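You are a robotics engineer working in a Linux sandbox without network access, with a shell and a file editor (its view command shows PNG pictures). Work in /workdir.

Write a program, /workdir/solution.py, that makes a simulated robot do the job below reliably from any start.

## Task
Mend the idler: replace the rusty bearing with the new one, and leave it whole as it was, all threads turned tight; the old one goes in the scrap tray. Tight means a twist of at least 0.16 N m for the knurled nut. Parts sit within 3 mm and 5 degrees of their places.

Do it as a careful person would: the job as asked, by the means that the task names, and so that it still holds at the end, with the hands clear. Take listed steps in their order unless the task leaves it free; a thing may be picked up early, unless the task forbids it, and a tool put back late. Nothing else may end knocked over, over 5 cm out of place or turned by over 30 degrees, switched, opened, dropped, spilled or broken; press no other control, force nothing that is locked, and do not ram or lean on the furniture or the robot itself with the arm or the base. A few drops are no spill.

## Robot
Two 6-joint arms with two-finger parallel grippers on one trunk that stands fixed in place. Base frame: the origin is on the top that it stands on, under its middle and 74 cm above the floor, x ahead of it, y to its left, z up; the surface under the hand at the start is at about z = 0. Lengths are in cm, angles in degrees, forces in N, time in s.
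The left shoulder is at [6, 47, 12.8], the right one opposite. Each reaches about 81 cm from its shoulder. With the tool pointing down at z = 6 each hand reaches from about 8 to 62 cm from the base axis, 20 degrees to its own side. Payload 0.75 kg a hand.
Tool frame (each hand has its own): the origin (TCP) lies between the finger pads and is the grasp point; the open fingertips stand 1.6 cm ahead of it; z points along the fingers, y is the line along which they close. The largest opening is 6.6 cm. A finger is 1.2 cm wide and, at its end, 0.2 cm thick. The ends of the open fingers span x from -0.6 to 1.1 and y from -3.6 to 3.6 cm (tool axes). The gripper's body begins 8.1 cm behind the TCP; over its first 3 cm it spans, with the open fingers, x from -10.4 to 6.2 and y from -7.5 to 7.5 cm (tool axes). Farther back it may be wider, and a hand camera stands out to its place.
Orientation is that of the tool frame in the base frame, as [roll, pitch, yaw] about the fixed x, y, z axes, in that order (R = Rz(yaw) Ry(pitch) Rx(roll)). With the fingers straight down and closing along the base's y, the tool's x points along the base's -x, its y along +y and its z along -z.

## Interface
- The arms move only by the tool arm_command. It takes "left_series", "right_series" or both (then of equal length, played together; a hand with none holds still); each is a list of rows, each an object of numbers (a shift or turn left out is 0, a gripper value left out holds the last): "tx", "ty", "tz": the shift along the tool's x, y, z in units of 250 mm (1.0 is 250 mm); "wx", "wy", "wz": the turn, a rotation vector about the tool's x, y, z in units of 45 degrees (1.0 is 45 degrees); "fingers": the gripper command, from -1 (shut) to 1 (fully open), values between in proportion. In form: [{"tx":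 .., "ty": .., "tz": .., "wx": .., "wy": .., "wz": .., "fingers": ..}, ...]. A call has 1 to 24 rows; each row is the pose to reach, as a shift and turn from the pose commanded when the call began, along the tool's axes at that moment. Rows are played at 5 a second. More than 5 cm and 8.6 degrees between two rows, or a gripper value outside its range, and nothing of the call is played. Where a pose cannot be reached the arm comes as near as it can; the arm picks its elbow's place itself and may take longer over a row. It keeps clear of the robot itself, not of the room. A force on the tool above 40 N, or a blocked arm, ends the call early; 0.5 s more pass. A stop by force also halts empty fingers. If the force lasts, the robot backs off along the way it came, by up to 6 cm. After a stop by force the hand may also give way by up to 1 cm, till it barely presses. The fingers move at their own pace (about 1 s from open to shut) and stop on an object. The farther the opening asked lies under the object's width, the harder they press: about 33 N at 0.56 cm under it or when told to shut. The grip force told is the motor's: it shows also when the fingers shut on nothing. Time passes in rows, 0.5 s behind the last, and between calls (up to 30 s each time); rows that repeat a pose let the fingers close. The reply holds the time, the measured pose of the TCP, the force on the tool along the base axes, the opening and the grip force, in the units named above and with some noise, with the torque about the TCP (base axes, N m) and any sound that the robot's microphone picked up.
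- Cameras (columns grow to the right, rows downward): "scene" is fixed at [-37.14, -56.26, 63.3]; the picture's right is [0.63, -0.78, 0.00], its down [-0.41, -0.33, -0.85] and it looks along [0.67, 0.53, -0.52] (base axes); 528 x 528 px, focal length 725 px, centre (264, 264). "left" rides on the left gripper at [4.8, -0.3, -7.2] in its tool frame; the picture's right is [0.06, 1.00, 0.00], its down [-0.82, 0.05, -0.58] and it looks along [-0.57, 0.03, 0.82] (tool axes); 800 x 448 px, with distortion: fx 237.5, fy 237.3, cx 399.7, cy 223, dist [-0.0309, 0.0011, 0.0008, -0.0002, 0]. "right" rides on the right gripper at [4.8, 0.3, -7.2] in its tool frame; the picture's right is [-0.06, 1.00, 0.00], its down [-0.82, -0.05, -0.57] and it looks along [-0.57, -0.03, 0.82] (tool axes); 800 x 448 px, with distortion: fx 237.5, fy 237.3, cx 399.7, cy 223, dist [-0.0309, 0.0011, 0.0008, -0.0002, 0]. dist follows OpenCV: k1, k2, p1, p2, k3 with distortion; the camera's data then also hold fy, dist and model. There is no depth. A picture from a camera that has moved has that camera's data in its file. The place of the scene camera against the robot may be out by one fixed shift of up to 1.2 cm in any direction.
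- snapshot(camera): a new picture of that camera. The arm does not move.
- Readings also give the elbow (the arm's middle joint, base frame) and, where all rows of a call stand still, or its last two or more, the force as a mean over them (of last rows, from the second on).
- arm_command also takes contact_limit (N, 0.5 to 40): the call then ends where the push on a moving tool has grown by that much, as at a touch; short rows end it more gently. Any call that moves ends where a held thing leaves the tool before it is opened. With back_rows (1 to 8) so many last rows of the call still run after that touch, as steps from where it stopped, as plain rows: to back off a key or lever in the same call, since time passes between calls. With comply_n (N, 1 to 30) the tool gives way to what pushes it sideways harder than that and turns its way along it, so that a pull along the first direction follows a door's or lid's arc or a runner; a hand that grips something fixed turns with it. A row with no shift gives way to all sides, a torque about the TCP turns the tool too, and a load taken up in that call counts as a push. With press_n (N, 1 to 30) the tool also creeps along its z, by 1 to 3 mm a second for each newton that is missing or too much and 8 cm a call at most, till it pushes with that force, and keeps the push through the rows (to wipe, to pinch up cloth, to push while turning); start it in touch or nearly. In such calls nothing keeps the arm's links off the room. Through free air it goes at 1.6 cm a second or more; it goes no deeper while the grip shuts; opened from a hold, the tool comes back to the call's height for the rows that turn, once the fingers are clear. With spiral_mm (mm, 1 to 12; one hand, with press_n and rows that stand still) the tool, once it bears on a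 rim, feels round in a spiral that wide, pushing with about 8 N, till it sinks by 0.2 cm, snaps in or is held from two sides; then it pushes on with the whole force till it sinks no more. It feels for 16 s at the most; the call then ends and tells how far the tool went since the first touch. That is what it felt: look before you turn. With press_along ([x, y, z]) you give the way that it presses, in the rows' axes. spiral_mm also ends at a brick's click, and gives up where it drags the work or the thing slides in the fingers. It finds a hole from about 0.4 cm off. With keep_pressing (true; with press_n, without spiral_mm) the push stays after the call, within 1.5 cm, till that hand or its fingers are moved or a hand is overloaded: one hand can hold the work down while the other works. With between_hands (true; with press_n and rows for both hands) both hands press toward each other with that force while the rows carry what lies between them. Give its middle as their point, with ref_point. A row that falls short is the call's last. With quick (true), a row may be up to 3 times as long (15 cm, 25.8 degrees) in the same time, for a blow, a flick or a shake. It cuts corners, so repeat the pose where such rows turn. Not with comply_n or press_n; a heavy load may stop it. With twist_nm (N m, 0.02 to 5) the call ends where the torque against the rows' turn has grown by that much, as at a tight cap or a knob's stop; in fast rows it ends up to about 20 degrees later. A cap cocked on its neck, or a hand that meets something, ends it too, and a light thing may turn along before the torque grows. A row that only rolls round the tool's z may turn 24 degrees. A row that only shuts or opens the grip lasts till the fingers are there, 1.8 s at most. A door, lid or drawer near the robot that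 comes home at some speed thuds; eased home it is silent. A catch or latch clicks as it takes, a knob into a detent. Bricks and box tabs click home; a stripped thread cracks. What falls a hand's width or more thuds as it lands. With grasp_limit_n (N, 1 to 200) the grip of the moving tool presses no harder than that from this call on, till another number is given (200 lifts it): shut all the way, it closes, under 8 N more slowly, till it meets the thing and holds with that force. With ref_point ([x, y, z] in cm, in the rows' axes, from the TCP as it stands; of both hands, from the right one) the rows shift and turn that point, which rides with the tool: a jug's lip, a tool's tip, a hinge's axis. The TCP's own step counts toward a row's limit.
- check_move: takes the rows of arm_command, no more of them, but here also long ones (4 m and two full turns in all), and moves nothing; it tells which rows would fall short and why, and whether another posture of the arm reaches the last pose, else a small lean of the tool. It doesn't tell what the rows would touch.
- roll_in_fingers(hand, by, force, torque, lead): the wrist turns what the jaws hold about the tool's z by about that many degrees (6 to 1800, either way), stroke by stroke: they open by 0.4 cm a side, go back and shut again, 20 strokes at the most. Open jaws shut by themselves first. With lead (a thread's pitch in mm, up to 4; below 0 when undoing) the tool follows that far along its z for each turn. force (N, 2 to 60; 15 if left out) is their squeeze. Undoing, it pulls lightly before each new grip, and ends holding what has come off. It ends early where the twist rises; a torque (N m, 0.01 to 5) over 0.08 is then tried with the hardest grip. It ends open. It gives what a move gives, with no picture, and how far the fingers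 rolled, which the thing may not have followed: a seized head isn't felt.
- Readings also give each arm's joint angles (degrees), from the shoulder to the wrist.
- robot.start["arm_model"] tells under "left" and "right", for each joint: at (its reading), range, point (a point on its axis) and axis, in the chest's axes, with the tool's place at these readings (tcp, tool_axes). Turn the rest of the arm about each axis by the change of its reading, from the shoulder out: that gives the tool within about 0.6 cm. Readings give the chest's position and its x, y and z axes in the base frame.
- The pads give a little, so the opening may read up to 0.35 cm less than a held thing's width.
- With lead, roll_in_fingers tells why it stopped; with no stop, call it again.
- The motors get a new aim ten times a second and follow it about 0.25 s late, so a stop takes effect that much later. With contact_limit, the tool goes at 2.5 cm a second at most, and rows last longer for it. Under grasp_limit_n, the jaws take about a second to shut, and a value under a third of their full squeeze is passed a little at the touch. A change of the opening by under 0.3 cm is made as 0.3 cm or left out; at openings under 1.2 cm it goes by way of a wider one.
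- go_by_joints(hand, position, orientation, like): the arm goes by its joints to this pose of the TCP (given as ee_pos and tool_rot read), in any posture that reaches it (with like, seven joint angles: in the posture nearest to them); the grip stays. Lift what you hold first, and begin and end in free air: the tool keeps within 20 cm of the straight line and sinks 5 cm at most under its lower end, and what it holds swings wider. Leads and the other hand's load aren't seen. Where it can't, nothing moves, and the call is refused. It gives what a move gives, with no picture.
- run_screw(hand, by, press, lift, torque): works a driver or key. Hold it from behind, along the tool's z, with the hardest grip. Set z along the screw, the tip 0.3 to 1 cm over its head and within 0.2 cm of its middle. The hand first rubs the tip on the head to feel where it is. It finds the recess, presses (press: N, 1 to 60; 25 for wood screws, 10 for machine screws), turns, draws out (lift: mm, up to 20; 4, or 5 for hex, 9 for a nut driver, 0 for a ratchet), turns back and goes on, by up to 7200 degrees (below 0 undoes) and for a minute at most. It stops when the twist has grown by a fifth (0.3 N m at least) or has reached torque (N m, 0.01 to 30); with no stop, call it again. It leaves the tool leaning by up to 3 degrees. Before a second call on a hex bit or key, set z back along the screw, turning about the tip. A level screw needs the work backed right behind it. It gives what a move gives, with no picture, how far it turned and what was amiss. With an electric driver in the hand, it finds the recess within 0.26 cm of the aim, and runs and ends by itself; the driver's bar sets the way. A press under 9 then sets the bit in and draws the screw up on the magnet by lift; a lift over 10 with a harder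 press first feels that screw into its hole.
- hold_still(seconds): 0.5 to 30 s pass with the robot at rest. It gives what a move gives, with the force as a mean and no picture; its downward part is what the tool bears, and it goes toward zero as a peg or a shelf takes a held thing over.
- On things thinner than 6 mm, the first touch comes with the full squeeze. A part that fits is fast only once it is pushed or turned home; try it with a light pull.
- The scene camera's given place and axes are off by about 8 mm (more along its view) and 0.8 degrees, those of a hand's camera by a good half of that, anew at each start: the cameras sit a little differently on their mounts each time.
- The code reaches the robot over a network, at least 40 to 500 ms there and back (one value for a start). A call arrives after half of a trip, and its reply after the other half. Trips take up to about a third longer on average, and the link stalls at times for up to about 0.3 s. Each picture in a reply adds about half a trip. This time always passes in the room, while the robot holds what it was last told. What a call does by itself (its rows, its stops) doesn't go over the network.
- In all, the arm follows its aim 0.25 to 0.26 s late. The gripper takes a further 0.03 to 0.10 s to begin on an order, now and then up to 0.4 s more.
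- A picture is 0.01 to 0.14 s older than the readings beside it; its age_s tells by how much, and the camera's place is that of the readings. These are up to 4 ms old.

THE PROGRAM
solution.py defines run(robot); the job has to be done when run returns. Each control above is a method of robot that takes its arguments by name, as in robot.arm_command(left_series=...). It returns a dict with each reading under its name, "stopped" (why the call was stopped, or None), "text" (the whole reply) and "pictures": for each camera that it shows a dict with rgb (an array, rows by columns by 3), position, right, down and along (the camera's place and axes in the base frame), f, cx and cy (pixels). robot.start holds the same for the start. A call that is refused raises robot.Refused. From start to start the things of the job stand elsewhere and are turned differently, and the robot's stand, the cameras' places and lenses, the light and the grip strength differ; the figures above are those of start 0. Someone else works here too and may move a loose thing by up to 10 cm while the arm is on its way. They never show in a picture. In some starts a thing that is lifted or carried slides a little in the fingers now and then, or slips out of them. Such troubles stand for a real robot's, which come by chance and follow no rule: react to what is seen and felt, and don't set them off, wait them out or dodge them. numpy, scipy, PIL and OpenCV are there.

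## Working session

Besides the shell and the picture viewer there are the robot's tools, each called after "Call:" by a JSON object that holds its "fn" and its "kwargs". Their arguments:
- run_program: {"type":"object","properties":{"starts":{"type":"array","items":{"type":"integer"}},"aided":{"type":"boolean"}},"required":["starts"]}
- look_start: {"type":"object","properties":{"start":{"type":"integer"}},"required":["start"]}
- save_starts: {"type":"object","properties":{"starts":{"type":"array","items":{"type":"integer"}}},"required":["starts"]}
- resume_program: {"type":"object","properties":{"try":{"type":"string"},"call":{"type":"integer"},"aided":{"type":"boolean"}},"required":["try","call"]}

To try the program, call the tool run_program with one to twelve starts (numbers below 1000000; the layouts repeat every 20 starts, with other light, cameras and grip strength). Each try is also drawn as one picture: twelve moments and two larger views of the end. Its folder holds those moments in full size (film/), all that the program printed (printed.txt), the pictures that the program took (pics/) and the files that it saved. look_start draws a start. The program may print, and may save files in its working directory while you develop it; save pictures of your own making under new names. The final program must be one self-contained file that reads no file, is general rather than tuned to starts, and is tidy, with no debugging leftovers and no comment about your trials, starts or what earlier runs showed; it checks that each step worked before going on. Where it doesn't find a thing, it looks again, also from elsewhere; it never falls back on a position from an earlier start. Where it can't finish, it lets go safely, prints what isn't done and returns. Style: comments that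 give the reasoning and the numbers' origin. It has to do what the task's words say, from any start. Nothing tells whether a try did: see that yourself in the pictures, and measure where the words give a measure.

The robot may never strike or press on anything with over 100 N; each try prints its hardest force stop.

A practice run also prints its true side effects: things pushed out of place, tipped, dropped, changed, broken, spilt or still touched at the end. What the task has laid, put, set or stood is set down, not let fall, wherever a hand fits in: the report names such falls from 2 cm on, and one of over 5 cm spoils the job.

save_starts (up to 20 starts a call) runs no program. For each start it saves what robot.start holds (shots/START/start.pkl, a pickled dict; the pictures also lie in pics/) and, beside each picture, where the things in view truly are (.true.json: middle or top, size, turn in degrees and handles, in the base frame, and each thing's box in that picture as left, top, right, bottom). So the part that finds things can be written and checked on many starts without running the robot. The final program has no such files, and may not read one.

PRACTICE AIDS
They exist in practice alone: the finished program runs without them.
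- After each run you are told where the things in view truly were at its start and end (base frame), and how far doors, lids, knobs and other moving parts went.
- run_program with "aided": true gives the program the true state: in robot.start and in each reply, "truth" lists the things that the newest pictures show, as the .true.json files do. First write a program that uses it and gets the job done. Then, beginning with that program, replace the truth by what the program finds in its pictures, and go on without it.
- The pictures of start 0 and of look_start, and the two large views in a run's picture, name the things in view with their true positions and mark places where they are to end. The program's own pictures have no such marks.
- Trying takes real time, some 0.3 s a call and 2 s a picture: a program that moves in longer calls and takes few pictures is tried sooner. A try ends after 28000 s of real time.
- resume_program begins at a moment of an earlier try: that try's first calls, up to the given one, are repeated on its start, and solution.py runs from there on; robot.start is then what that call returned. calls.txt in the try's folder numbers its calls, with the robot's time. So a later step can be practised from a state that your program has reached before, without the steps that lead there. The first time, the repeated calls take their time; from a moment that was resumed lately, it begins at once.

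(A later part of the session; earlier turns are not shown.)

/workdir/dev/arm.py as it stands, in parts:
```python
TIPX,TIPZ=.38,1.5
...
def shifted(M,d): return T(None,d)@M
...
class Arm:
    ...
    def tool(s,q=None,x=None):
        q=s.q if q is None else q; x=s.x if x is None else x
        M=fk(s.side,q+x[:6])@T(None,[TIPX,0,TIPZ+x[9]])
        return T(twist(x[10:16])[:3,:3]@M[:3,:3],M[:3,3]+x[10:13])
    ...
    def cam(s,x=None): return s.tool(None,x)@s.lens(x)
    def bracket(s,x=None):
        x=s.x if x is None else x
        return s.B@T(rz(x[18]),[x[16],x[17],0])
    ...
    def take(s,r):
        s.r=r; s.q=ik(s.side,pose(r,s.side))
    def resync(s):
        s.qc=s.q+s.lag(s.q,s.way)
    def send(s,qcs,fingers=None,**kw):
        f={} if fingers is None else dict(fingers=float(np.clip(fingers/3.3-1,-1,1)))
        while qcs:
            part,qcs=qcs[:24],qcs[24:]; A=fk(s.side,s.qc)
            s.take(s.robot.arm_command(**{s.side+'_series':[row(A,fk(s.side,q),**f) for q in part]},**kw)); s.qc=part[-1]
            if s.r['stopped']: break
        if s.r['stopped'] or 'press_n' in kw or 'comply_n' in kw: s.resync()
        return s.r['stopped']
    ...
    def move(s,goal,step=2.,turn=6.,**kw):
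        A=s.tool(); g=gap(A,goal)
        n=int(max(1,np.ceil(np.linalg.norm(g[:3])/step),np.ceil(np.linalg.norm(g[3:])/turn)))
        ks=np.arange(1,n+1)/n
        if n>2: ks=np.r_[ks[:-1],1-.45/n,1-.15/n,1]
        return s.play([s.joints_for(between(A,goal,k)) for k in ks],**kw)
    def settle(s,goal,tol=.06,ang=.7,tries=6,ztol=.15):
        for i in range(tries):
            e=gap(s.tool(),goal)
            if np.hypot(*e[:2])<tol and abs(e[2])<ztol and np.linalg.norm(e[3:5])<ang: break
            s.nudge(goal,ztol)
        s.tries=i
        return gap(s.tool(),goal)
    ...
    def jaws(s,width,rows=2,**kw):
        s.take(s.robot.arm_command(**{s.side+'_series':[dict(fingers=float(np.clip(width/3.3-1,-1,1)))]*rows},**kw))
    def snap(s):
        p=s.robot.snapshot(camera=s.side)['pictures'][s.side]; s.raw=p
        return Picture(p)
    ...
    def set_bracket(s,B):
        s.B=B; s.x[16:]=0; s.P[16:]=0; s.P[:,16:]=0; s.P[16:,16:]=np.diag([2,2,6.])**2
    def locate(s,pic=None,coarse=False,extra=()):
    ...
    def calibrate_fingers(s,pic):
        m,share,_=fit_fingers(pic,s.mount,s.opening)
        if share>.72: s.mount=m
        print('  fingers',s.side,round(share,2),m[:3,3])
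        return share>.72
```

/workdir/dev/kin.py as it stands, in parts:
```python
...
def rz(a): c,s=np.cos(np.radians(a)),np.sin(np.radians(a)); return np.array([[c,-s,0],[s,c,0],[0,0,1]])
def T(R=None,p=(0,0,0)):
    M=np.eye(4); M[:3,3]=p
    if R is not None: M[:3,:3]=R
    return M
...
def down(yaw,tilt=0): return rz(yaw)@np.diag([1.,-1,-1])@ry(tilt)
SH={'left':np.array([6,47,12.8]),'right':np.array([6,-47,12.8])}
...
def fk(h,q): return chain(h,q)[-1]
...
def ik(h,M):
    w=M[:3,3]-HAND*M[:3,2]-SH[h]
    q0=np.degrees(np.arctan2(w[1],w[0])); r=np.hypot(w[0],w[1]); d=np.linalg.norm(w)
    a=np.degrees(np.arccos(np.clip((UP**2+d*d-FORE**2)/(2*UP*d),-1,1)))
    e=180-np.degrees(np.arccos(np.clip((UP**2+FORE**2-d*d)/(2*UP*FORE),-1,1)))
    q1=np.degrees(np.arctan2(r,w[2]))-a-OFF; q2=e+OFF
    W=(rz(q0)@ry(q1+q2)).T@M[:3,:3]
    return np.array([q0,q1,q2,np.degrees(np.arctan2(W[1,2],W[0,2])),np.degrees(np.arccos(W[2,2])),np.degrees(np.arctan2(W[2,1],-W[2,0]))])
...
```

```bash
cd /workdir && ls runs/008_start0/pics/*.png && cat runs/008_start0/calls.txt | tail -14 && cat > dev/mont.py <<'EOF'
import sys,cv2,numpy as np
# usage: mont.py out scale cols x0,y0,x1,y1 files...
out,sc,cols,box=sys.argv[1],float(sys.argv[2]),int(sys.argv[3]),sys.argv[4]
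ims=[]
for f in sys.argv[5:]:
    im=cv2.imread(f)
    if box!='-':
        x0,y0,x1,y1=map(int,box.split(',')); im=im[y0:y1,x0:x1]
    im=cv2.resize(im,None,fx=sc,fy=sc,interpolation=cv2.INTER_CUBIC if sc>=1 else cv2.INTER_AREA)
    cv2.putText(im,f.split('/')[-1][:-4],(3,14),0,.45,(0,255,255),1); ims.append(im)
H=max(i.shape[0] for i in ims); W=max(i.shape[1] for i in ims)
ims=[cv2.copyMakeBorder(i,0,H-i.shape[0],0,W-i.shape[1],0) for i in ims]
while len(ims)%cols: ims.append(ims[0]*0)
cv2.imwrite(out,np.vstack([np.hstack(ims[i:i+cols]) for i in range(0,len(ims),cols)]))
EOF
python3 dev/mont.py tmp/a.png 2.5 2 280,130,520,370 $(ls runs/008_start0/pics/*right.png | tail -4)
```

```text
runs/008_start0/pics/000_left.png
runs/008_start0/pics/000_right.png
runs/008_start0/pics/000_scene.png
runs/008_start0/pics/002_right.png
runs/008_start0/pics/005_right.png
runs/008_start0/pics/007_right.png
runs/008_start0/pics/010_right.png
runs/008_start0/pics/014_right.png
runs/008_start0/pics/022_right.png
runs/008_start0/pics/024_right.png
runs/008_start0/pics/027_right.png
runs/008_start0/pics/028_scene.png
10 16.6 s arm_command
11 18.0 s arm_command
12 18.3 s snapshot
13 20.8 s arm_command
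14 22.3 s arm_command
15 23.7 s arm_command
16 25.1 s arm_command
17 26.5 s arm_command
18 26.8 s snapshot
19 29.9 s arm_command
20 30.2 s snapshot
21 121.1 s roll_in_fingers
22 121.4 s snapshot
23 121.9 s snapshot
```

View /workdir/tmp/a.png

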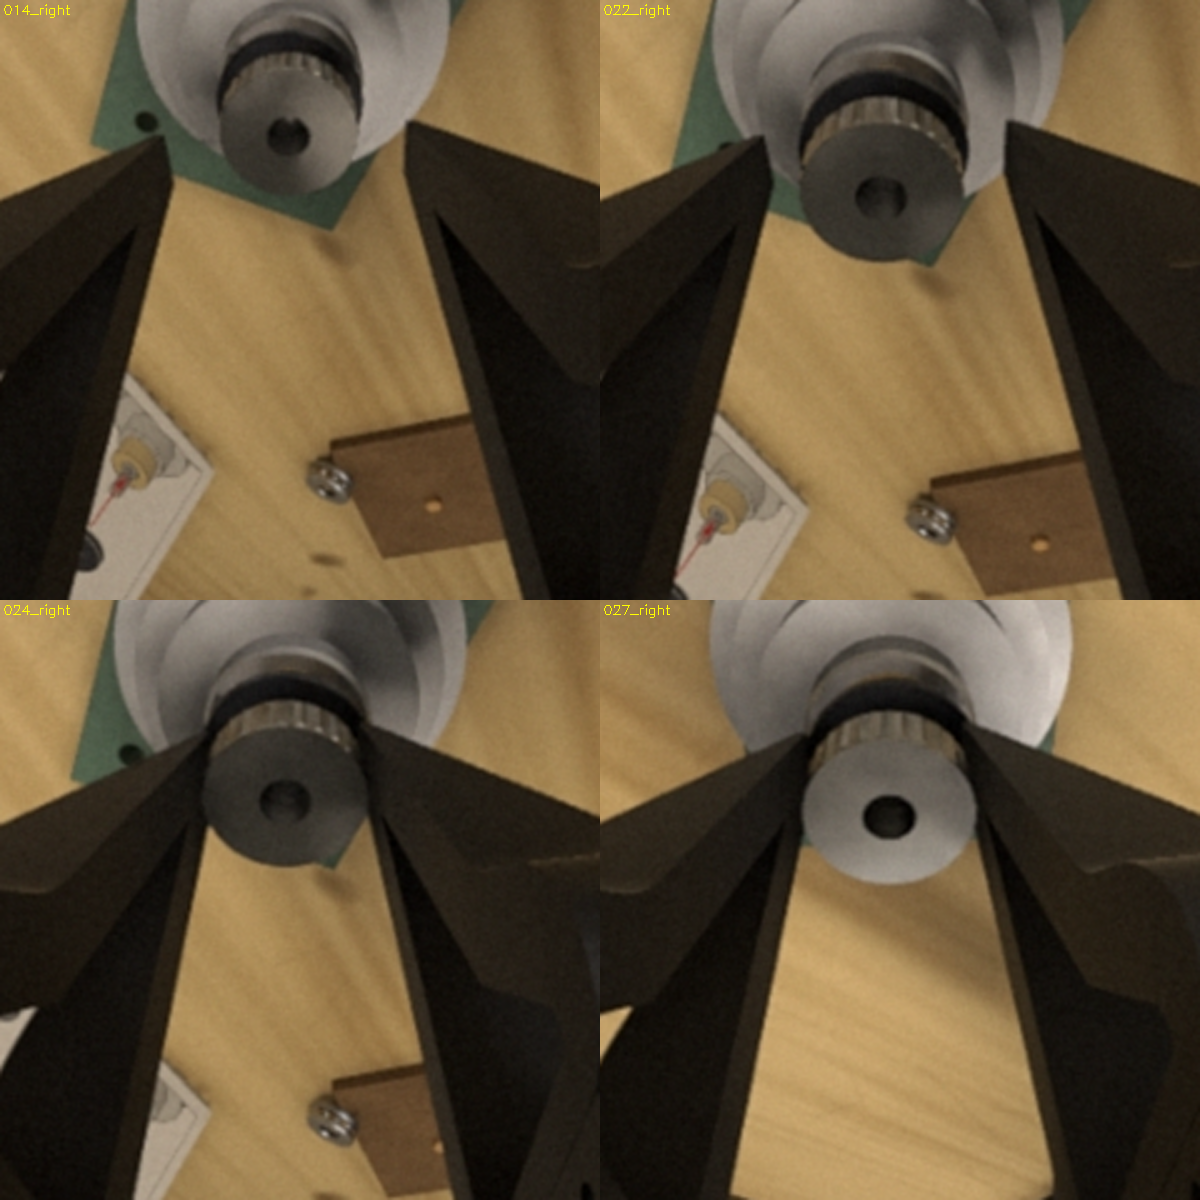

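```bash
cd /workdir && cat >> dev/arm.py <<'EOF'
    def roll(s,by,lift=0.,fingers=None,step=20.,hold=1,**kw):
        n=int(np.ceil(abs(by)/step)); f={} if fingers is None else dict(fingers=float(np.clip(fingers/3.3-1,-1,1)))
        ks=list(np.arange(1,n+1)/n)+[1.]*hold; q5=s.q[5]
        s.take(s.robot.arm_command(**{s.side+'_series':[dict(wz=by*k/45,tz=-lift*k/25,**f) for k in ks]},**kw)); s.way[5]=np.sign(by)
        if s.r['stopped']: s.resync()
        else: s.qc=ik(s.side,fk(s.side,s.qc)@T(rz(by),[0,0,-lift]))
        return s.q[5]-q5
EOF
cat > dev/dbg.py <<'EOF'
np.set_printoptions(precision=2,suppress=True,linewidth=200)
def tru(r,names=None):
    for t in r.get('truth',[]):
        if 'centre' in t and (names is None or any(n in t['name'] for n in names)): print('    true',t['name'],t['centre'],'yaw',t['yaw'],'tilt',t['tilt'],t['foot_top_z'])
def say(a,tag,text=False):
    r=a.r; h=a.side
    print(tag,'t',r['t'],'tip',(T(None,-a.bracket()[:3,3])@a.tool())[:3,3],'tilt',a.tool()[:2,2]*57.3,'open',a.opening,'grip',r[h+'_grasp_force'],'F',a.force,'M',r[h+'_wrist_torque'],'stop',r['stopped'])
    if text: print('   |'+'\n   |'.join(l for l in r['text'].split('\n') if not l.startswith(('left_','right_','chest','t:','right joints','left joints'))))
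EOF
sed -i "s/        print('  locate'.*/        if not ok or np.abs(s.shift[:3]).max()>.1: print('  locate',s.side,ok,hit,round(share,2),'shift',s.shift if ok else None)/" dev/arm.py
cat > dev/exp6.py <<'EOF'
def run(robot):
    TR={t['name']:t for t in robot.start['truth']}; b=TR['idler bracket']; c=np.array([*b['centre'][:2],0])
    arms={h:Arm(robot,h,robot.start) for h in SH}; log=[]
    h=min(SH,key=lambda h:np.linalg.norm(c-SH[h])); a=arms[h]; o=arms['left' if h=='right' else 'right']
    az=np.degrees(np.arctan2(*(c-SH[h])[1::-1]))+180
    a.set_bracket(T(rz(b['yaw']),c))
    def look(tag,loc=True):
        pic=a.snap()
        if loc: a.locate(pic)
        log.append(dict(tag=tag,p=a.raw,cam=a.cam(),tool=a.tool(),B=a.bracket(),open=a.opening)); pickle.dump(log,open('log.pkl','wb'))
    for i,(d,dy,tl) in enumerate((((5,0,26),0,0),((3,4,19),25,0),((3,-4,19),-25,0),((0,0,14),0,0))):
        c=a.bracket()[:3,3]
        a.move(T(down(az+dy,tl),c+rz(az)@d),3); pic=a.snap()
        if i<2: a.calibrate_fingers(pic)
        a.locate(pic,coarse=i<1)
    at=lambda z,x=0,yaw=az:T(down(yaw),a.bracket()[:3,3]+[0,0,z])@T(None,[x,0,0])
    a.move(at(12.5,TIPX),1,fingers=3.8); a.settle(at(12.5,TIPX)); look('above nut')
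    def wind(q5):
        a.roll(q5-a.q[5])
    here=lambda z:at(z,TIPX,np.degrees(np.arctan2(a.tool()[1,0],a.tool()[0,0])))
    wind(160)
    for i in range(10):
        z=10.55+.11*i
        if i==0: a.move(here(z),.5)
        e=a.settle(here(z),.1,1.,3); a.jaws(0,3,grasp_limit_n=20); z0=a.tool()[2,3]; say(a,'shut')
        a.roll(-320); say(a,'rolled'); z1=a.tool()[2,3]
        a.move(shifted(a.tool(),[0,0,.6]),.3,free=False); say(a,'pulled'); z2=a.tool()[2,3]
        tru(robot.snapshot(camera='scene'),['nut'])
        if z2-z1>.4: break
        a.move(shifted(a.tool(),[0,0,.02]),free=False); a.jaws(3.6,2); a.roll(320)
    a.move(here(14),1); wind(0); look('nut held')
    def park(xy,z,name):
        P=lambda z:T(down(az),[*xy,z]); A=a.tool(); top=max(A[2,3],z+3)
        a.move(P(top),3); a.move(P(z+1.5),2); look(name+' over table',0)
        for k in range(8):
            G=P(z+.6-.3*k); a.move(G,.3,free=False); say(a,' down %.1f'%G[2,3])
            if a.tool()[2,3]>G[2,3]+.35: break
        a.jaws(a.opening+1,3); a.move(shifted(a.tool(),[0,0,3]),1); look(name+' parked',0); tru(robot.snapshot(camera='scene'),[name])
        a.move(P(14),3)
    park((10,-20),.4,'nut')
    for name,z,w,xy,zp in (('washer',9.7,3.2,(3,-24),0),('bush',9.15,2.6,(16,-26),2.05),('pulley',7.9,3.3,(38,-47),4.0),('rusty',2.9,3.0,(10,-30),.1)):
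        a.move(at(14),3,fingers=w+1.2); look('before '+name); a.move(at(z+1.5),1); look('near '+name); a.move(at(z),.5); a.settle(at(z),.08,ztol=.08); look('at '+name); say(a,'at '+name)
        a.jaws(0,3,grasp_limit_n=25 if name=='pulley' else 12); say(a,'shut'); look('shut '+name)
        top=z+(12-{'washer':9.8,'bush':7.1,'pulley':3.9,'rusty':2.8}[name])
        a.move(at(z+.5),.25,free=False); say(a,'lift'); a.move(at(top),.5,free=False); say(a,'lifted',1); look(name+' held'); tru(robot.snapshot(camera='scene'),['washer','bush','pulley','rusty','brack'])
        a.cyls={'washer':a.cyls,'bush':a.cyls,'pulley':[(1.6,1,4),(.5,1,11)],'rusty':[(1.2,1,3),(.5,1,11)]}[name]
        park(xy,zp,name)
    for d,tl in (((0,0,14),0),((3,0,12),0),((4,0,7),0),((4,0,3),0)):
        a.move(T(down(az,tl),a.bracket()[:3,3]+rz(az)@d),2); look('bare')
EOF
cat dev/kin.py dev/vis.py dev/arm.py dev/dbg.py dev/exp6.py > solution.py
```

```text
(no output)
```

Call:
{"fn": "run_program", "kwargs": {"starts": [0], "aided": true}}

```text
start 0: the program crashed; ended at 52 s after 31 calls; force stops 0; side effects: none; picture: runs/009_start0/film.png
truly, at the start (base frame, cm): idler bracket middle [22.5, -7.5, 5.5], turned -139.0 degrees; new bearing middle [33.2, 19.4, 1.1], turned -25.0 degrees; step pulley middle [22.5, -7.5, 6.4], turned -139.0 degrees; flanged bush middle [22.5, -7.5, 8.4], turned -139.0 degrees; end washer middle [22.5, -7.5, 9.9], turned -139.0 degrees; knurled nut middle [22.5, -7.5, 10.9], turned -139.0 degrees; scrap top [28.3, -32.2, 0.4], turned -126.0 degrees; scrap tray middle [28.3, -32.2, 1.3], turned -126.0 degrees; spares board middle [28.1, 24.3, 0.8], turned -98.0 degrees; pulley leaflet middle [48.4, -5.3, 13.3], turned -92.0 degrees
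truly, at the end (base frame, cm): idler bracket middle [23.0, -7.0, 5.5], turned -139.0 degrees; new bearing middle [33.2, 19.4, 1.1], turned -25.0 degrees; step pulley middle [23.0, -7.0, 6.4], turned -138.0 degrees; flanged bush middle [23.0, -7.0, 8.4], turned -139.0 degrees; end washer middle [23.0, -6.9, 9.9], turned -137.0 degrees; knurled nut middle [23.0, -7.0, 10.9], turned -132.0 degrees; scrap top [28.3, -32.2, 0.4], turned -126.0 degrees; pulley leaflet middle [48.4, -5.3, 13.3], turned -92.0 degrees; scrap tray middle [28.3, -32.2, 1.3], turned -126.0 degrees; spares board middle [28.1, 24.3, 0.8], turned -98.0 degrees
  fingers right 0.99 [ 5.24  0.56 -7.98]
  locate right True 148 0.96 shift [-0.24  0.19  0.43  1.7  -1.81 -0.23]
  fingers right 1.0 [ 5.24  0.56 -7.98]
  locate right True 136 0.97 shift [-0.16 -0.17 -0.12 -0.5   0.24  0.04]
shut t 28.6 tip [ 0.01  0.35 10.54] tilt [-0.21  0.29] open 2.57 grip 17.6 F [ 2.99  7.8  -0.37] M [0.25, -0.19, -0.02] stop None
rolled t 31.6 tip [-0.74 -0.83 10.9 ] tilt [-0.69 -0.59] open 0.0 grip 25.7 F [-1.9 -2.8  0.7] M [0.2, -0.08, 0.0] stop stopped in row 7 (right hand): the held thing left the tool; the commanded pose is now the measured one
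pulled t 33.0 tip [-1.01 -0.89 11.28] tilt [-1.14 -1.13] open 0.0 grip 25.9 F [ -7.8 -14.4  -4.8] M [0.22, -0.08, 0.0] stop None
    true knurled nut [23.0, -7.0, 10.9] yaw -132.0 tilt 0 [10.1, 11.6]
shut t 46.0 tip [-1.35 -1.93 11.07] tilt [-0.95 -0.35] open 0.0 grip 4.9 F [ 6.12 12.69  0.14] M [-0.12, 0.11, -0.02] stop None
rolled t 50.2 tip [-1.19 -2.1  11.08] tilt [-0.95 -0.31] open 0.0 grip 5.8 F [ 4.8  9.8 -2. ] M [0.1, 0.04, -0.09] stop None
pulled t 51.5 tip [ 0.97  1.36 12.36] tilt [-0.95  0.29] open 0.0 grip 5.4 F [ -6.2 -13.8  -4.3] M [0.26, -0.18, -0.02] stop None
    true knurled nut [23.0, -7.0, 10.9] yaw -132.0 tilt 0 [10.1, 11.6]
Traceback (most recent call last):
  File "solution.py", line 371, in run
    a.move(here(14),1); wind(0); look('nut held')
    ~~~~~~^^^^^^^^^^^^
  File "solution.py", line 264, in move
    return s.play([s.joints_for(between(A,goal,k)) for k in ks],**kw)
           ~~~~~~^^^^^^^^^^^^^^^^^^^^^^^^^^^^^^^^^^^^^^^^^^^^^^^^^^^^
  File "solution.py", line 253, in play
    stop=s.send(qcs+[qc]*hold,**kw)
  File "solution.py", line 241, in send
    s.take(s.robot.arm_command(**{s.side+'_series':[row(A,fk(s.side,q),**f) for q in part]},**kw)); s.qc=part[-1]
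           ~~~~~~~~~~~~~~~~~~~^^^^^^^^^^^^^^^^^^^^^^^^^^^^^^^^^^^^^^^^^^^^^^^^^^^^^^^^^^^^^^^^^^^
Refused: row 1 steps farther than a row can; nothing moved
```

```bash
cd /workdir && python3 - <<'EOF'
s=open('dev/arm.py').read()
a=s.index('    def roll(s')
s=s[:a]+'''    def roll(s,by,lift=0.,fingers=None,step=20.,hold=1,about=TIPX,**kw):
        by=np.clip(s.q[5]+by,-166,166)-s.q[5]
        n=int(max(1,np.ceil(abs(by)/step))); f={} if fingers is None else dict(fingers=float(np.clip(fingers/3.3-1,-1,1)))
        ks=list(np.arange(1,n+1)/n)+[1.]*hold; q5=s.q[5]
        s.take(s.robot.arm_command(**{s.side+'_series':[dict(wz=by*k/45,tz=-lift*k/25,**f) for k in ks]},ref_point=[about,0,0],**kw)); s.way[5]=np.sign(by)
        if s.r['stopped']: s.resync()
        else: s.qc=ik(s.side,fk(s.side,s.qc)@T(rz(by),[about,0,-lift])@T(None,[-about,0,0]))
        return s.q[5]-q5
'''
s=s.replace("if s.r['stopped'] or 'press_n' in kw or 'comply_n' in kw: s.resync()","if s.r['stopped'] or 'press_n' in kw or 'comply_n' in kw or abs(s.qc-s.q).max()>6: s.resync()")
open('dev/arm.py','w').write(s)
s=open('dev/exp6.py').read()
a=s.index("    a.move(at(12.5,TIPX)"); b=s.index("    a.move(here(14),1)")
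s=s[:a]+'''    a.move(at(12.5),1,fingers=3.8); a.settle(at(12.5)); look('above nut')
    def wind(q5):
        a.roll(q5-a.q[5])
    here=lambda z:at(z,0,np.degrees(np.arctan2(a.tool()[1,0],a.tool()[0,0])))
    wind(160); a.settle(here(12.5)); look('wound')
    for i in range(10):
        z=10.55+.11*i
        if i==0: a.move(here(z),.5)
        e=a.settle(here(z),.1,1.,3); a.jaws(0,3,grasp_limit_n=200 if i==0 else 20); z0=a.tool()[2,3]; say(a,'shut')
        if i==0:
            look('shut nut')
            for k in range(10): a.roll(-2,hold=2); say(a,'  q5 %.1f'%a.q[5])
            tru(robot.snapshot(camera='scene'),['nut','brack'])
        a.roll(-320); say(a,'rolled'); z1=a.tool()[2,3]
        if a.opening<2: return
        a.move(shifted(a.tool(),[0,0,.6]),.3,free=False); say(a,'pulled'); z2=a.tool()[2,3]
        tru(robot.snapshot(camera='scene'),['nut','brack'])
        if z2-z1>.4 and i>3: break
        a.move(shifted(a.tool(),[0,0,.02]),free=False); a.jaws(3.6,2); say(a,'opened'); a.roll(320); say(a,'back')
'''+s[b:]
open('dev/exp6.py','w').write(s)
EOF
cat dev/kin.py dev/vis.py dev/arm.py dev/dbg.py dev/exp6.py > solution.py
```

```text
(no output)
```

Call:
{"fn": "run_program", "kwargs": {"starts": [0], "aided": true}}

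```text
start 0: the program ran to its end; ended at 395 s after 237 calls; force stops 2, the hardest at 49 N; side effects: none; picture: runs/010_start0/film.png
truly, at the start (base frame, cm): idler bracket middle [22.5, -7.5, 5.5], turned -139.0 degrees; new bearing middle [33.2, 19.4, 1.1], turned -25.0 degrees; step pulley middle [22.5, -7.5, 6.4], turned -139.0 degrees; flanged bush middle [22.5, -7.5, 8.4], turned -139.0 degrees; end washer middle [22.5, -7.5, 9.9], turned -139.0 degrees; knurled nut middle [22.5, -7.5, 10.9], turned -139.0 degrees; scrap top [28.3, -32.2, 0.4], turned -126.0 degrees; scrap tray middle [28.3, -32.2, 1.3], turned -126.0 degrees; spares board middle [28.1, 24.3, 0.8], turned -98.0 degrees; pulley leaflet middle [48.4, -5.3, 13.3], turned -92.0 degrees
truly, at the end (base frame, cm): idler bracket middle [23.0, -8.0, 5.5], turned -125.0 degrees; new bearing middle [33.2, 19.4, 1.1], turned -25.0 degrees; end washer middle [7.8, -28.9, 0.2], turned -54.0 degrees; knurled nut middle [9.5, -20.0, 0.8], turned 104.0 degrees; rusty bearing middle [23.1, -8.0, 3.4], turned -124.0 degrees; scrap top [28.3, -32.2, 0.4], turned -126.0 degrees; scrap tray middle [28.3, -32.2, 1.3], turned -126.0 degrees; pulley leaflet middle [48.4, -5.3, 13.3], turned -92.0 degrees; spares board middle [28.1, 24.3, 0.8], turned -98.0 degrees
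12.0 tilt 0 [0.0, 5.0]
    true pulley leaflet [48.4, -5.3, 13.3] yaw -92.0 tilt 0 [0.0, 26.5]
  locate right False 6 0.04 shift None
  locate right False 2 0.02 shift None
  locate right False 2 0.02 shift None
at rusty t 352.1 tip [-0.05  0.17  3.64] tilt [0.44 0.31] open 4.19 grip 0.0 F [ -5.7 -10.1   7.3] M [0.25, -0.26, 0.02] stop None
shut t 355.2 tip [ 0.61 -0.08  3.67] tilt [0.99 0.07] open 2.81 grip 9.6 F [-0.54 -5.99  9.74] M [-0.35, -0.17, 0.04] stop None
  locate right False 1 0.01 shift None
lift t 357.7 tip [ 0.61 -0.09  3.67] tilt [0.99 0.07] open 2.81 grip 10.1 F [7.6 4.9 4.5] M [0.11, -0.42, 0.08] stop None
lifted t 360.2 tip [ 0.66 -0.04  5.71] tilt [1.31 0.48] open 1.19 grip 10.9 F [-0.2 -1.5  0.8] M [0.0, 0.04, 0.01] stop stopped in row 3 (right hand): the held thing left the tool; the commanded pose is now the measured one
   |stops so far: 1, the hardest at 40 N
   |stopped in row 3 (right hand): the held thing left the tool; the commanded pose is now the measured one
  locate right False 2 0.02 shift None
    true idler bracket [23.1, -7.7, 5.5] yaw -124.0 tilt 0 [0.0, 10.9]
    true end washer [7.8, -28.9, 0.2] yaw -54.0 tilt 0 [0.0, 0.3]
    true rusty bearing [23.1, -7.7, 3.4] yaw -123.0 tilt 1 [2.8, 4.0]
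    true pulley leaflet [48.4, -5.3, 13.3] yaw -92.0 tilt 0 [0.0, 26.5]
 down 0.7 t 368.8 tip [-12.89 -22.09   0.7 ] tilt [0.14 0.1 ] open 0.0 grip 23.1 F [ 1.7 -0.8  7.3] M [-0.29, 0.14, -0.03] stop None
 down 0.4 t 370.1 tip [-12.97 -21.94   0.49] tilt [-0.02  0.49] open 0.0 grip 23.3 F [0.1 0.8 6.7] M [-0.23, 0.02, 0.04] stop None
 down 0.1 t 372.2 tip [-13.02 -22.17   0.03] tilt [0.04 0.46] open 0.0 grip 23.8 F [-0.2  1.6  6.7] M [-0.29, 0.04, -0.03] stop None
 down -0.2 t 373.5 tip [-12.99 -22.08  -0.16] tilt [0.33 0.45] open 0.0 grip 23.6 F [ 0.  -5.4 15.3] M [-0.1, 0.11, -0.01] stop None
 down -0.5 t 375.0 tip [-12.99 -22.07  -0.16] tilt [0.24 0.48] open 0.0 grip 23.4 F [-1.5 -6.3 32.8] M [-0.66, 0.15, 0.06] stop None
 down -0.8 t 376.5 tip [-12.99 -22.08  -0.15] tilt [0.24 0.48] open 0.0 grip 24.1 F [-0.8  3.2  4.4] M [0.02, -0.08, 0.0] stop stopped in row 4 (right hand): the force on the tool passed its limit at 49 N (the readings are from after the stop); the commanded pose is now the measured one
    true rusty bearing [23.1, -8.0, 3.4] yaw -124.0 tilt 1 [2.8, 4.0]
  locate right False 4 0.03 shift None
  locate right False 3 0.03 shift None
  locate right False 3 0.03 shift None
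  locate right False 1 0.01 shift None
```

```bash
cd /workdir && cut -c1-190 runs/010_start0/printed.txt | grep -v leaflet | head -150
```

```text
  fingers right 0.99 [ 5.24  0.56 -7.98]
  locate right True 146 0.95 shift [-0.31  0.19  0.41  1.64 -1.64 -0.3 ]
  fingers right 1.0 [ 5.24  0.56 -7.98]
  locate right True 136 0.98 shift [-0.14 -0.19 -0.11 -0.44  0.17  0.04]
shut t 30.1 tip [ 0.   -0.04 10.42] tilt [-0.13 -0.2 ] open 2.56 grip 33.5 F [-1.53 -4.57  0.95] M [0.27, -0.17, 0.04] stop None
  q5 159.4 t 31.9 tip [ 0.02 -0.02 10.41] tilt [-0.11 -0.26] open 2.56 grip 32.6 F [2.6  2.81 7.85] M [-0.28, 0.13, -0.38] stop None
  q5 157.2 t 33.3 tip [ 0.01 -0.02 10.41] tilt [-0.08 -0.24] open 2.56 grip 32.8 F [2.18 2.1  8.22] M [-0.27, 0.02, -0.37] stop None
  q5 155.8 t 34.7 tip [ 0.01 -0.02 10.41] tilt [-0.06 -0.29] open 2.56 grip 32.9 F [2.24 2.37 8.73] M [-0.28, 0.06, -0.38] stop None
  q5 153.6 t 36.1 tip [ 0.01 -0.01 10.41] tilt [-0.04 -0.27] open 2.56 grip 33.0 F [ 2.27  4.75 10.17] M [-0.34, -0.05, -0.31] stop None
  q5 151.2 t 37.5 tip [-0.01 -0.02 10.43] tilt [-0.12 -0.16] open 2.56 grip 32.8 F [2.14 3.5  8.28] M [-0.29, 0.0, -0.26] stop None
  q5 149.2 t 39.0 tip [-0.01 -0.02 10.44] tilt [-0.11 -0.13] open 2.56 grip 33.0 F [1.96 3.84 7.5 ] M [-0.25, 0.0, -0.29] stop None
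  q5 147.2 t 40.4 tip [-0.01 -0.02 10.44] tilt [-0.11 -0.1 ] open 2.56 grip 33.2 F [1.74 4.07 8.14] M [-0.28, -0.02, -0.27] stop None
  q5 145.1 t 41.8 tip [-0.01 -0.02 10.44] tilt [-0.11 -0.08] open 2.56 grip 32.9 F [1.55 2.92 6.87] M [-0.24, -0.06, -0.21] stop None
  q5 143.0 t 43.2 tip [-0.01 -0.01 10.44] tilt [-0.11 -0.05] open 2.56 grip 33.1 F [0.53 1.05 3.96] M [-0.23, -0.19, -0.18] stop None
  q5 140.4 t 44.6 tip [-0.02 -0.02 10.43] tilt [-0.11 -0.05] open 2.56 grip 33.0 F [1.04 0.82 3.25] M [-0.23, -0.21, -0.19] stop None
    true idler bracket [22.5, -7.5, 5.5] yaw -139.0 tilt 0 [0.0, 10.9]
    true knurled nut [22.5, -7.5, 10.9] yaw -121.0 tilt 0 [10.1, 11.6]
rolled t 49.2 tip [ 0.02 -0.01 10.48] tilt [-0.1  -0.39] open 2.56 grip 32.3 F [ 0.8  0.7 11. ] M [0.25, -0.34, -0.04] stop None
pulled t 51.2 tip [-0.32 -0.16 10.75] tilt [-0.88 -0.93] open 2.5 grip 32.1 F [ -5.3  -8.9 -18.6] M [0.27, -0.06, -0.01] stop None
    true idler bracket [22.2, -7.6, 5.5] yaw -136.0 tilt 0 [0.0, 10.9]
    true knurled nut [22.2, -7.6, 11.0] yaw -167.0 tilt 0 [10.2, 11.7]
opened t 55.1 tip [-0.32 -0.17 10.74] tilt [-0.8  -0.99] open 3.6 grip 0.0 F [ 0.56  0.44 -0.44] M [0.12, 0.02, 0.0] stop None
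back t 59.3 tip [-0.04  0.03 11.22] tilt [-0.32 -0.48] open 3.6 grip 0.0 F [ 5.4 10.5 -1.6] M [0.11, 0.01, 0.0] stop None
shut t 65.5 tip [-0.3   0.05 10.63] tilt [-0.16  0.24] open 2.57 grip 18.2 F [ 3.45 10.31 -0.42] M [-0.22, 0.2, -0.03] stop None
rolled t 69.6 tip [-0.2   0.   10.96] tilt [0.14 0.57] open 2.5 grip 19.1 F [ 4.6 10.   4.2] M [-0.11, 0.17, -0.09] stop None
pulled t 71.7 tip [-0.29 -0.09 11.04] tilt [-0.1   0.24] open 2.5 grip 18.9 F [ -4.1  -5.4 -20.6] M [0.32, -0.15, 0.0] stop None
    true idler bracket [22.2, -7.7, 5.5] yaw -136.0 tilt 1 [0.0, 11.0]
    true knurled nut [22.1, -7.7, 11.1] yaw 159.0 tilt 1 [10.4, 11.9]
opened t 75.5 tip [-0.25  0.01 11.01] tilt [0.02 0.4 ] open 3.62 grip 0.1 F [-0.12 -0.89 -1.03] M [0.07, 0.0, -0.03] stop None
back t 79.8 tip [-0.17  0.15 11.62] tilt [0.13 0.84] open 3.62 grip 0.1 F [ 7.3 16.2  2.3] M [-0.29, 0.06, 0.04] stop None
shut t 85.7 tip [-0.35 -0.02 10.67] tilt [-0.1  -0.96] open 2.54 grip 18.9 F [-4.33 -3.56  1.59] M [0.07, -0.11, -0.02] stop None
rolled t 89.9 tip [-0.29 -0.04 10.66] tilt [ 0.   -1.22] open 2.52 grip 18.5 F [ 1.9 10.6 12.8] M [-0.32, 0.12, -0.05] stop None
pulled t 91.3 tip [-0.35 -0.23 10.77] tilt [-0.29 -1.63] open 2.52 grip 18.6 F [ -4.6  -5.3 -21.3] M [0.38, -0.05, -0.11] stop None
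    true idler bracket [22.1, -7.7, 5.5] yaw -135.0 tilt 1 [0.0, 11.0]
    true knurled nut [22.1, -7.8, 11.3] yaw 123.0 tilt 1 [10.5, 12.0]
opened t 95.4 tip [-0.31 -0.14 10.71] tilt [-0.17 -1.47] open 3.62 grip 0.0 F [ 0.26  0.2  -1.  ] M [0.1, -0.05, -0.04] stop None
back t 99.6 tip [ 0.08 -0.15 11.39] tilt [-0.07 -1.38] open 3.62 grip 0.2 F [ 4.1 13.1 -0.7] M [-0.05, -0.04, 0.05] stop None
shut t 104.3 tip [-0.4   0.08 10.76] tilt [-0.24  0.01] open 2.61 grip 17.5 F [ 3.27 11.64  0.29] M [0.2, -0.14, 0.08] stop None
rolled t 108.5 tip [-0.24 -0.08 11.15] tilt [0.19 0.16] open 2.5 grip 18.4 F [3.  9.9 6.1] M [-0.19, 0.14, -0.03] stop None
pulled t 110.5 tip [-0.32 -0.1  11.39] tilt [-0.13 -0.1 ] open 2.54 grip 19.3 F [ -3.3  -4.9 -17.2] M [0.27, -0.05, -0.06] stop None
    true idler bracket [22.1, -7.7, 5.5] yaw -135.0 tilt 0 [0.0, 10.9]
    true knurled nut [22.1, -7.7, 11.3] yaw 52.0 tilt 0 [10.5, 12.0]
opened t 114.3 tip [-0.31 -0.09 11.41] tilt [-0.07 -0.02] open 3.62 grip 0.1 F [-0.07 -0.44 -0.31] M [0.16, -0.02, -0.01] stop None
back t 118.5 tip [ 0.1   0.06 11.87] tilt [0.24 0.55] open 3.62 grip 0.1 F [ 6.6 14.6  1.3] M [-0.15, 0.14, 0.02] stop None
shut t 124.7 tip [-0.39 -0.21 10.93] tilt [-0.65 -1.61] open 2.56 grip 18.0 F [-5.69 -7.76  1.56] M [-0.32, 0.15, 0.02] stop None
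rolled t 128.8 tip [-0.38 -0.2  10.99] tilt [-0.54 -1.93] open 2.5 grip 18.6 F [-3.  -2.9  8.6] M [0.27, -0.12, -0.12] stop None
pulled t 130.8 tip [-0.41 -0.57 11.14] tilt [-0.92 -2.91] open 2.52 grip 19.6 F [ -7.4 -15.8 -24.7] M [0.29, 0.05, -0.02] stop None
    true idler bracket [22.1, -8.0, 5.5] yaw -136.0 tilt 0 [0.0, 10.9]
    true knurled nut [22.1, -8.0, 11.4] yaw 15.0 tilt 0 [10.7, 12.2]
opened t 134.8 tip [-0.41 -0.57 11.14] tilt [-0.99 -2.85] open 3.62 grip 0.1 F [-0.28 -0.63 -0.91] M [0.11, -0.02, -0.02] stop None
back t 138.9 tip [-0.04 -0.39 11.79] tilt [-0.63 -2.39] open 3.62 grip 0.0 F [ 6.1 12.7  0.5] M [-0.08, 0.1, 0.01] stop None
shut t 144.9 tip [-0.41  0.13 11.06] tilt [0.03 0.56] open 2.54 grip 19.4 F [ 2.05 11.89  0.67] M [0.26, 0.04, -0.01] stop None
rolled t 149.2 tip [ 0.97  0.19 11.42] tilt [1.8  1.04] open 2.5 grip 18.7 F [13.7 20.4  2.3] M [-0.25, 0.01, 0.01] stop None
pulled t 151.1 tip [ 0.9   0.14 11.63] tilt [1.55 0.73] open 2.5 grip 17.9 F [  1.8  -5.6 -17.5] M [0.29, -0.18, -0.03] stop None
    true idler bracket [23.1, -7.7, 5.5] yaw -124.0 tilt 0 [0.0, 10.9]
    true knurled nut [23.1, -7.7, 11.5] yaw -23.0 tilt 0 [10.8, 12.3]
opened t 154.1 tip [ 0.47  0.37 11.81] tilt [0.88 1.  ] open 3.62 grip 0.6 F [ 1.74  1.43 -7.06] M [-0.03, 0.0, 0.03] stop None
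back t 158.3 tip [ 0.31  0.7  12.19] tilt [1.01 1.59] open 3.6 grip 0.0 F [ 6.7 15.5  0.2] M [0.01, 0.07, 0.02] stop None
shut t 164.3 tip [ 0.57 -0.07 11.12] tilt [0.63 0.86] open 2.61 grip 19.3 F [5.62 0.32 3.06] M [0.02, -0.25, 0.05] stop None
rolled t 168.4 tip [ 0.46 -0.33 11.09] tilt [0.33 0.16] open 2.5 grip 18.7 F [ 6.1  0.8 12.7] M [-0.04, -0.04, -0.08] stop None
pulled t 169.9 tip [-0.25  0.   11.58] tilt [-0.44  0.13] open 2.5 grip 18.5 F [ 1.5 -0.7 -8. ] M [0.27, -0.19, -0.03] stop None
    true idler bracket [23.1, -7.7, 5.5] yaw -124.0 tilt 0 [0.0, 10.9]
    true knurled nut [22.4, -7.4, 12.1] yaw -92.0 tilt 1 [11.3, 12.8]
  locate right False 2 0.02 shift None
 down 1.0 t 183.8 tip [-13.1  -12.42   0.98] tilt [ 0.2  -0.05] open 2.5 grip 19.3 F [1.  1.5 5.9] M [-0.31, 0.02, 0.01] stop None
 down 0.7 t 185.2 tip [-13.1  -12.46   0.62] tilt [ 0.19 -0.05] open 2.5 grip 18.4 F [-0.1  2.2  5.5] M [-0.32, 0.06, -0.01] stop None
 down 0.4 t 186.4 tip [-13.1  -12.32   0.29] tilt [ 0.1  -0.23] open 2.5 grip 18.8 F [ -0.7 -10.8   1.6] M [-0.28, 0.06, 0.03] stop None
 down 0.1 t 187.8 tip [-13.08 -12.26   0.25] tilt [0.02 0.34] open 2.5 grip 18.9 F [ 0.9  6.4 17.9] M [-0.45, 0.0, 0.04] stop None
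 down -0.2 t 189.2 tip [-13.07 -12.25   0.2 ] tilt [0.18 0.49] open 2.5 grip 18.7 F [ 1.3  3.3 21.9] M [-0.43, 0.13, 0.0] stop None
    true knurled nut [9.5, -20.0, 0.8] yaw 104.0 tilt 0 [0.0, 1.5]
  locate right False 3 0.02 shift None
  locate right False 1 0.01 shift None
  locate right False 0 0.0 shift None
at washer t 204.7 tip [0.05 0.05 9.73] tilt [ 0.03 -0.19] open 4.39 grip 0.0 F [0.5 3.4 5.2] M [-0.3, 0.17, 0.03] stop None
shut t 207.5 tip [ 0.56 -0.17  9.54] tilt [ 0.43 -0.25] open 3.1 grip 9.7 F [2.26 0.16 4.17] M [0.0, 0.04, 0.0] stop None
  locate right False 0 0.0 shift None
lift t 210.2 tip [ 0.53 -0.19  9.92] tilt [ 0.58 -0.41] open 3.1 grip 9.6 F [ 5.5  1.2 -9.5] M [0.29, -0.09, 0.0] stop None
lifted t 212.6 tip [-0.04 -0.01 11.64] tilt [ 0.11 -0.32] open 3.1 grip 9.6 F [ 0.4 -0.4 -8.7] M [0.26, -0.2, -0.02] stop None
   |
  locate right False 1 0.01 shift None
    true idler bracket [23.1, -7.7, 5.5] yaw -124.0 tilt 0 [0.0, 10.9]
    true step pulley [23.1, -7.7, 6.4] yaw -124.0 tilt 0 [3.9, 8.9]
    true flanged bush [23.1, -7.7, 8.4] yaw -124.0 tilt 0 [7.1, 9.7]
    true end washer [22.5, -7.5, 12.1] yaw -125.0 tilt 6 [11.7, 12.4]
 down 0.6 t 222.5 tip [-20.08 -16.28   0.51] tilt [ 0.1  -0.15] open 0.0 grip 18.9 F [-0.1  1.   6.5] M [-0.3, 0.01, -0.1] stop None
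 down 0.3 t 223.7 tip [-20.11 -16.27   0.15] tilt [ 0.12 -0.06] open 0.0 grip 18.9 F [0.4 1.7 7.5] M [-0.3, 0.0, 0.0] stop None
 down 0.0 t 224.9 tip [-20.16 -16.31  -0.13] tilt [ 0.09 -0.05] open 0.0 grip 18.5 F [ 1.6  1.8 12.6] M [-0.35, -0.06, 0.08] stop None
 down -0.3 t 226.1 tip [-20.16 -16.31  -0.14] tilt [ 0.09 -0.05] open 0.0 grip 18.8 F [ 1.9 -1.8 26.8] M [-0.4, -0.04, -0.03] stop None
 down -0.6 t 227.5 tip [-20.15 -16.31  -0.14] tilt [0.13 0.04] open 0.0 grip 18.8 F [ 1.3 -2.2 37.9] M [-0.6, -0.03, -0.12] stop None
    true end washer [7.8, -28.9, 0.2] yaw -54.0 tilt 0 [0.0, 0.3]
  locate right False 4 0.03 shift None
  locate right False 1 0.01 shift None
  locate right False 0 0.0 shift None
at bush t 250.4 tip [-0.02 -0.04  9.21] tilt [0.14 0.11] open 3.82 grip 0.0 F [ 5.8 14.3 -1.5] M [0.24, -0.15, 0.05] stop None
shut t 253.7 tip [ 0.49 -0.36  9.21] tilt [ 0.7  -0.35] open 2.52 grip 9.7 F [ 7.43  8.6  -1.06] M [0.33, -0.11, -0.06] stop None
  locate right False 0 0.0 shift None
lift t 256.4 tip [ 0.5  -0.37  9.61] tilt [ 0.51 -0.61] open 2.5 grip 9.6 F [ -0.5  -8.5 -11.1] M [0.23, -0.21, -0.01] stop None
lifted t 259.2 tip [ 0.06 -0.04 12.59] tilt [ 0.02 -0.28] open 0.0 grip 17.2 F [-0.4 -2.1 -0.9] M [0.12, 0.0, 0.02] stop stopped in row 7 (right hand): the held thing left the tool; the comm
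   |stopped in row 7 (right hand): the held thing left the tool; the commanded pose is now the measured one
  locate right False 2 0.02 shift None
    true idler bracket [23.1, -7.7, 5.5] yaw -124.0 tilt 0 [0.0, 10.9]
    true step pulley [23.1, -7.7, 6.4] yaw -116.0 tilt 0 [3.9, 8.9]
    true flanged bush [23.1, -7.7, 8.4] yaw -116.0 tilt 0 [7.1, 9.7]
    true end washer [7.8, -28.9, 0.2] yaw -54.0 tilt 0 [0.0, 0.3]
 down 2.6 t 267.9 tip [ -7.11 -18.36   2.52] tilt [ 0.08 -0.13] open 0.0 grip 17.4 F [0.3 0.9 6.1] M [-0.29, 0.16, -0.06] stop None
 down 2.4 t 269.2 tip [ -7.1  -18.32   2.22] tilt [ 0.07 -0.12] open 0.0 grip 16.6 F [0.2 1.3 6.7] M [-0.3, 0.13, 0.05] stop None
 down 2.0 t 270.4 tip [ -7.09 -18.3    1.98] tilt [ 0.06 -0.12] open 0.0 grip 17.0 F [0.5 1.5 7.2] M [-0.3, 0.15, -0.07] stop None
 down 1.8 t 271.7 tip [ -7.11 -18.31   1.69] tilt [ 0.14 -0.14] open 0.0 grip 16.6 F [1.4 0.9 6.7] M [-0.28, 0.15, 0.02] stop None
 down 1.4 t 272.9 tip [ -7.04 -18.36   1.4 ] tilt [ 0.13 -0.14] open 0.0 grip 16.8 F [-0.4  0.5  6.4] M [-0.28, 0.14, 0.02] stop None
 down 1.1 t 274.1 tip [ -7.05 -18.33   1.13] tilt [ 0.16 -0.05] open 0.0 grip 17.0 F [0.6 0.  6.3] M [-0.26, 0.14, -0.01] stop None
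 down 0.9 t 275.6 tip [ -7.07 -18.34   0.84] tilt [ 0.14 -0.04] open 0.0 grip 17.0 F [1.8 1.1 6. ] M [-0.3, 0.17, 0.02] stop None
 down 0.5 t 277.0 tip [ -7.1  -18.36   0.46] tilt [ 0.08 -0.12] open 0.0 grip 17.1 F [-0.1  0.2  6.1] M [-0.25, 0.14, 0.08] stop None
    true flanged bush [23.1, -7.7, 8.4] yaw -116.0 tilt 0 [7.1, 9.7]
  locate right False 4 0.03 shift None
  locate right False 0 0.0 shift None
  locate right False 2 0.03 shift None
at pulley t 301.3 tip [0.01 0.02 7.97] tilt [-0.4   0.65] open 4.52 grip 0.9 F [3.2 4.  5.8] M [-0.32, 0.05, 0.04] stop None
shut t 303.6 tip [ 0.54 -0.26  7.92] tilt [0.2  0.29] open 3.26 grip 22.7 F [ 2.5  -3.17  1.95] M [-0.19, -0.13, 0.08] stop None
  locate right False 0 0.0 shift None
lift t 306.2 tip [ 0.52 -0.27  8.09] tilt [-0.05 -0.58] open 3.26 grip 23.0 F [  0.5  -3.7 -11.4] M [0.29, -0.12, 0.02] stop None
lifted t 310.9 tip [ 0.06 -0.14 15.31] tilt [-0.05 -1.01] open 3.22 grip 21.3 F [  0.4   0.  -12.3] M [0.27, -0.16, 0.06] stop None
   |
  locate right False 2 0.02 shift None
    true idler bracket [23.1, -7.7, 5.5] yaw -124.0 tilt 0 [0.0, 10.9]
    true step pulley [22.6, -7.6, 13.8] yaw -113.0 tilt 1 [11.2, 16.3]
    true flanged bush [22.6, -7.6, 15.8] yaw -113.0 tilt 1 [14.5, 17.1]
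    true end washer [7.8, -28.9, 0.2] yaw -54.0 tilt 0 [0.0, 0.3]
    true rusty bearing [23.1, -7.7, 3.4] yaw -124.0 tilt 0 [2.8, 3.9]
 down 4.6 t 320.9 tip [ 14.88 -39.36   4.48] tilt [-0.26  0.09] open 3.22 grip 21.0 F [-0.8 -1.9  0.8] M [0.06, 0.07, -0.02] stop None
 down 4.3 t 322.1 tip [ 14.96 -39.36   4.42] tilt [ 0.17 -0.17] open 3.22 grip 21.1 F [ 9.8 -0.5 -0.9] M [0.05, 0.42, -0.01] stop None
 down 4.0 t 323.5 tip [ 15.09 -39.32   4.33] tilt [ 0.44 -0.06] open 3.22 grip 21.6 F [-1.3 -0.3 13. ] M [-0.01, 0.55, 0.01] stop None
 down 3.7 t 325.5 tip [ 15.14 -39.28   4.25] tilt [0.7  0.05] open 3.22 grip 21.5 F [-1.6  0.  18. ] M [-0.13, 0.48, 0.06] stop None
    true step pulley [37.9, -46.6, 2.5] yaw -112.0 tilt 0 [0.0, 5.0]
  locate right False 6 0.04 shift None
  locate right False 2 0.02 shift None
  locate right False 2 0.02 shift None
at rusty t 352.1 tip [-0.05  0.17  3.64] tilt [0.44 0.31] open 4.19 grip 0.0 F [ -5.7 -10.1   7.3] M [0.25, -0.26, 0.02] stop None
shut t 355.2 tip [ 0.61 -0.08  3.67] tilt [0.99 0.07] open 2.81 grip 9.6 F [-0.54 -5.99  9.74] M [-0.35, -0.17, 0.04] stop None
  locate right False 1 0.01 shift None
lift t 357.7 tip [ 0.61 -0.09  3.67] tilt [0.99 0.07] open 2.81 grip 10.1 F [7.6 4.9 4.5] M [0.11, -0.42, 0.08] stop None
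lifted t 360.2 tip [ 0.66 -0.04  5.71] tilt [1.31 0.48] open 1.19 grip 10.9 F [-0.2 -1.5  0.8] M [0.0, 0.04, 0.01] stop stopped in row 3 (right hand): the held thing left the tool; the comma
   |stops so far: 1, the hardest at 40 N
   |stopped in row 3 (right hand): the held thing left the tool; the commanded pose is now the measured one
  locate right False 2 0.02 shift None
    true idler bracket [23.1, -7.7, 5.5] yaw -124.0 tilt 0 [0.0, 10.9]
    true end washer [7.8, -28.9, 0.2] yaw -54.0 tilt 0 [0.0, 0.3]
    true rusty bearing [23.1, -7.7, 3.4] yaw -123.0 tilt 1 [2.8, 4.0]
 down 0.7 t 368.8 tip [-12.89 -22.09   0.7 ] tilt [0.14 0.1 ] open 0.0 grip 23.1 F [ 1.7 -0.8  7.3] M [-0.29, 0.14, -0.03] stop None
 down 0.4 t 370.1 tip [-12.97 -21.94   0.49] tilt [-0.02  0.49] open 0.0 grip 23.3 F [0.1 0.8 6.7] M [-0.23, 0.02, 0.04] stop None
 down 0.1 t 372.2 tip [-13.02 -22.17   0.03] tilt [0.04 0.46] open 0.0 grip 23.8 F [-0.2  1.6  6.7] M [-0.29, 0.04, -0.03] stop None
```

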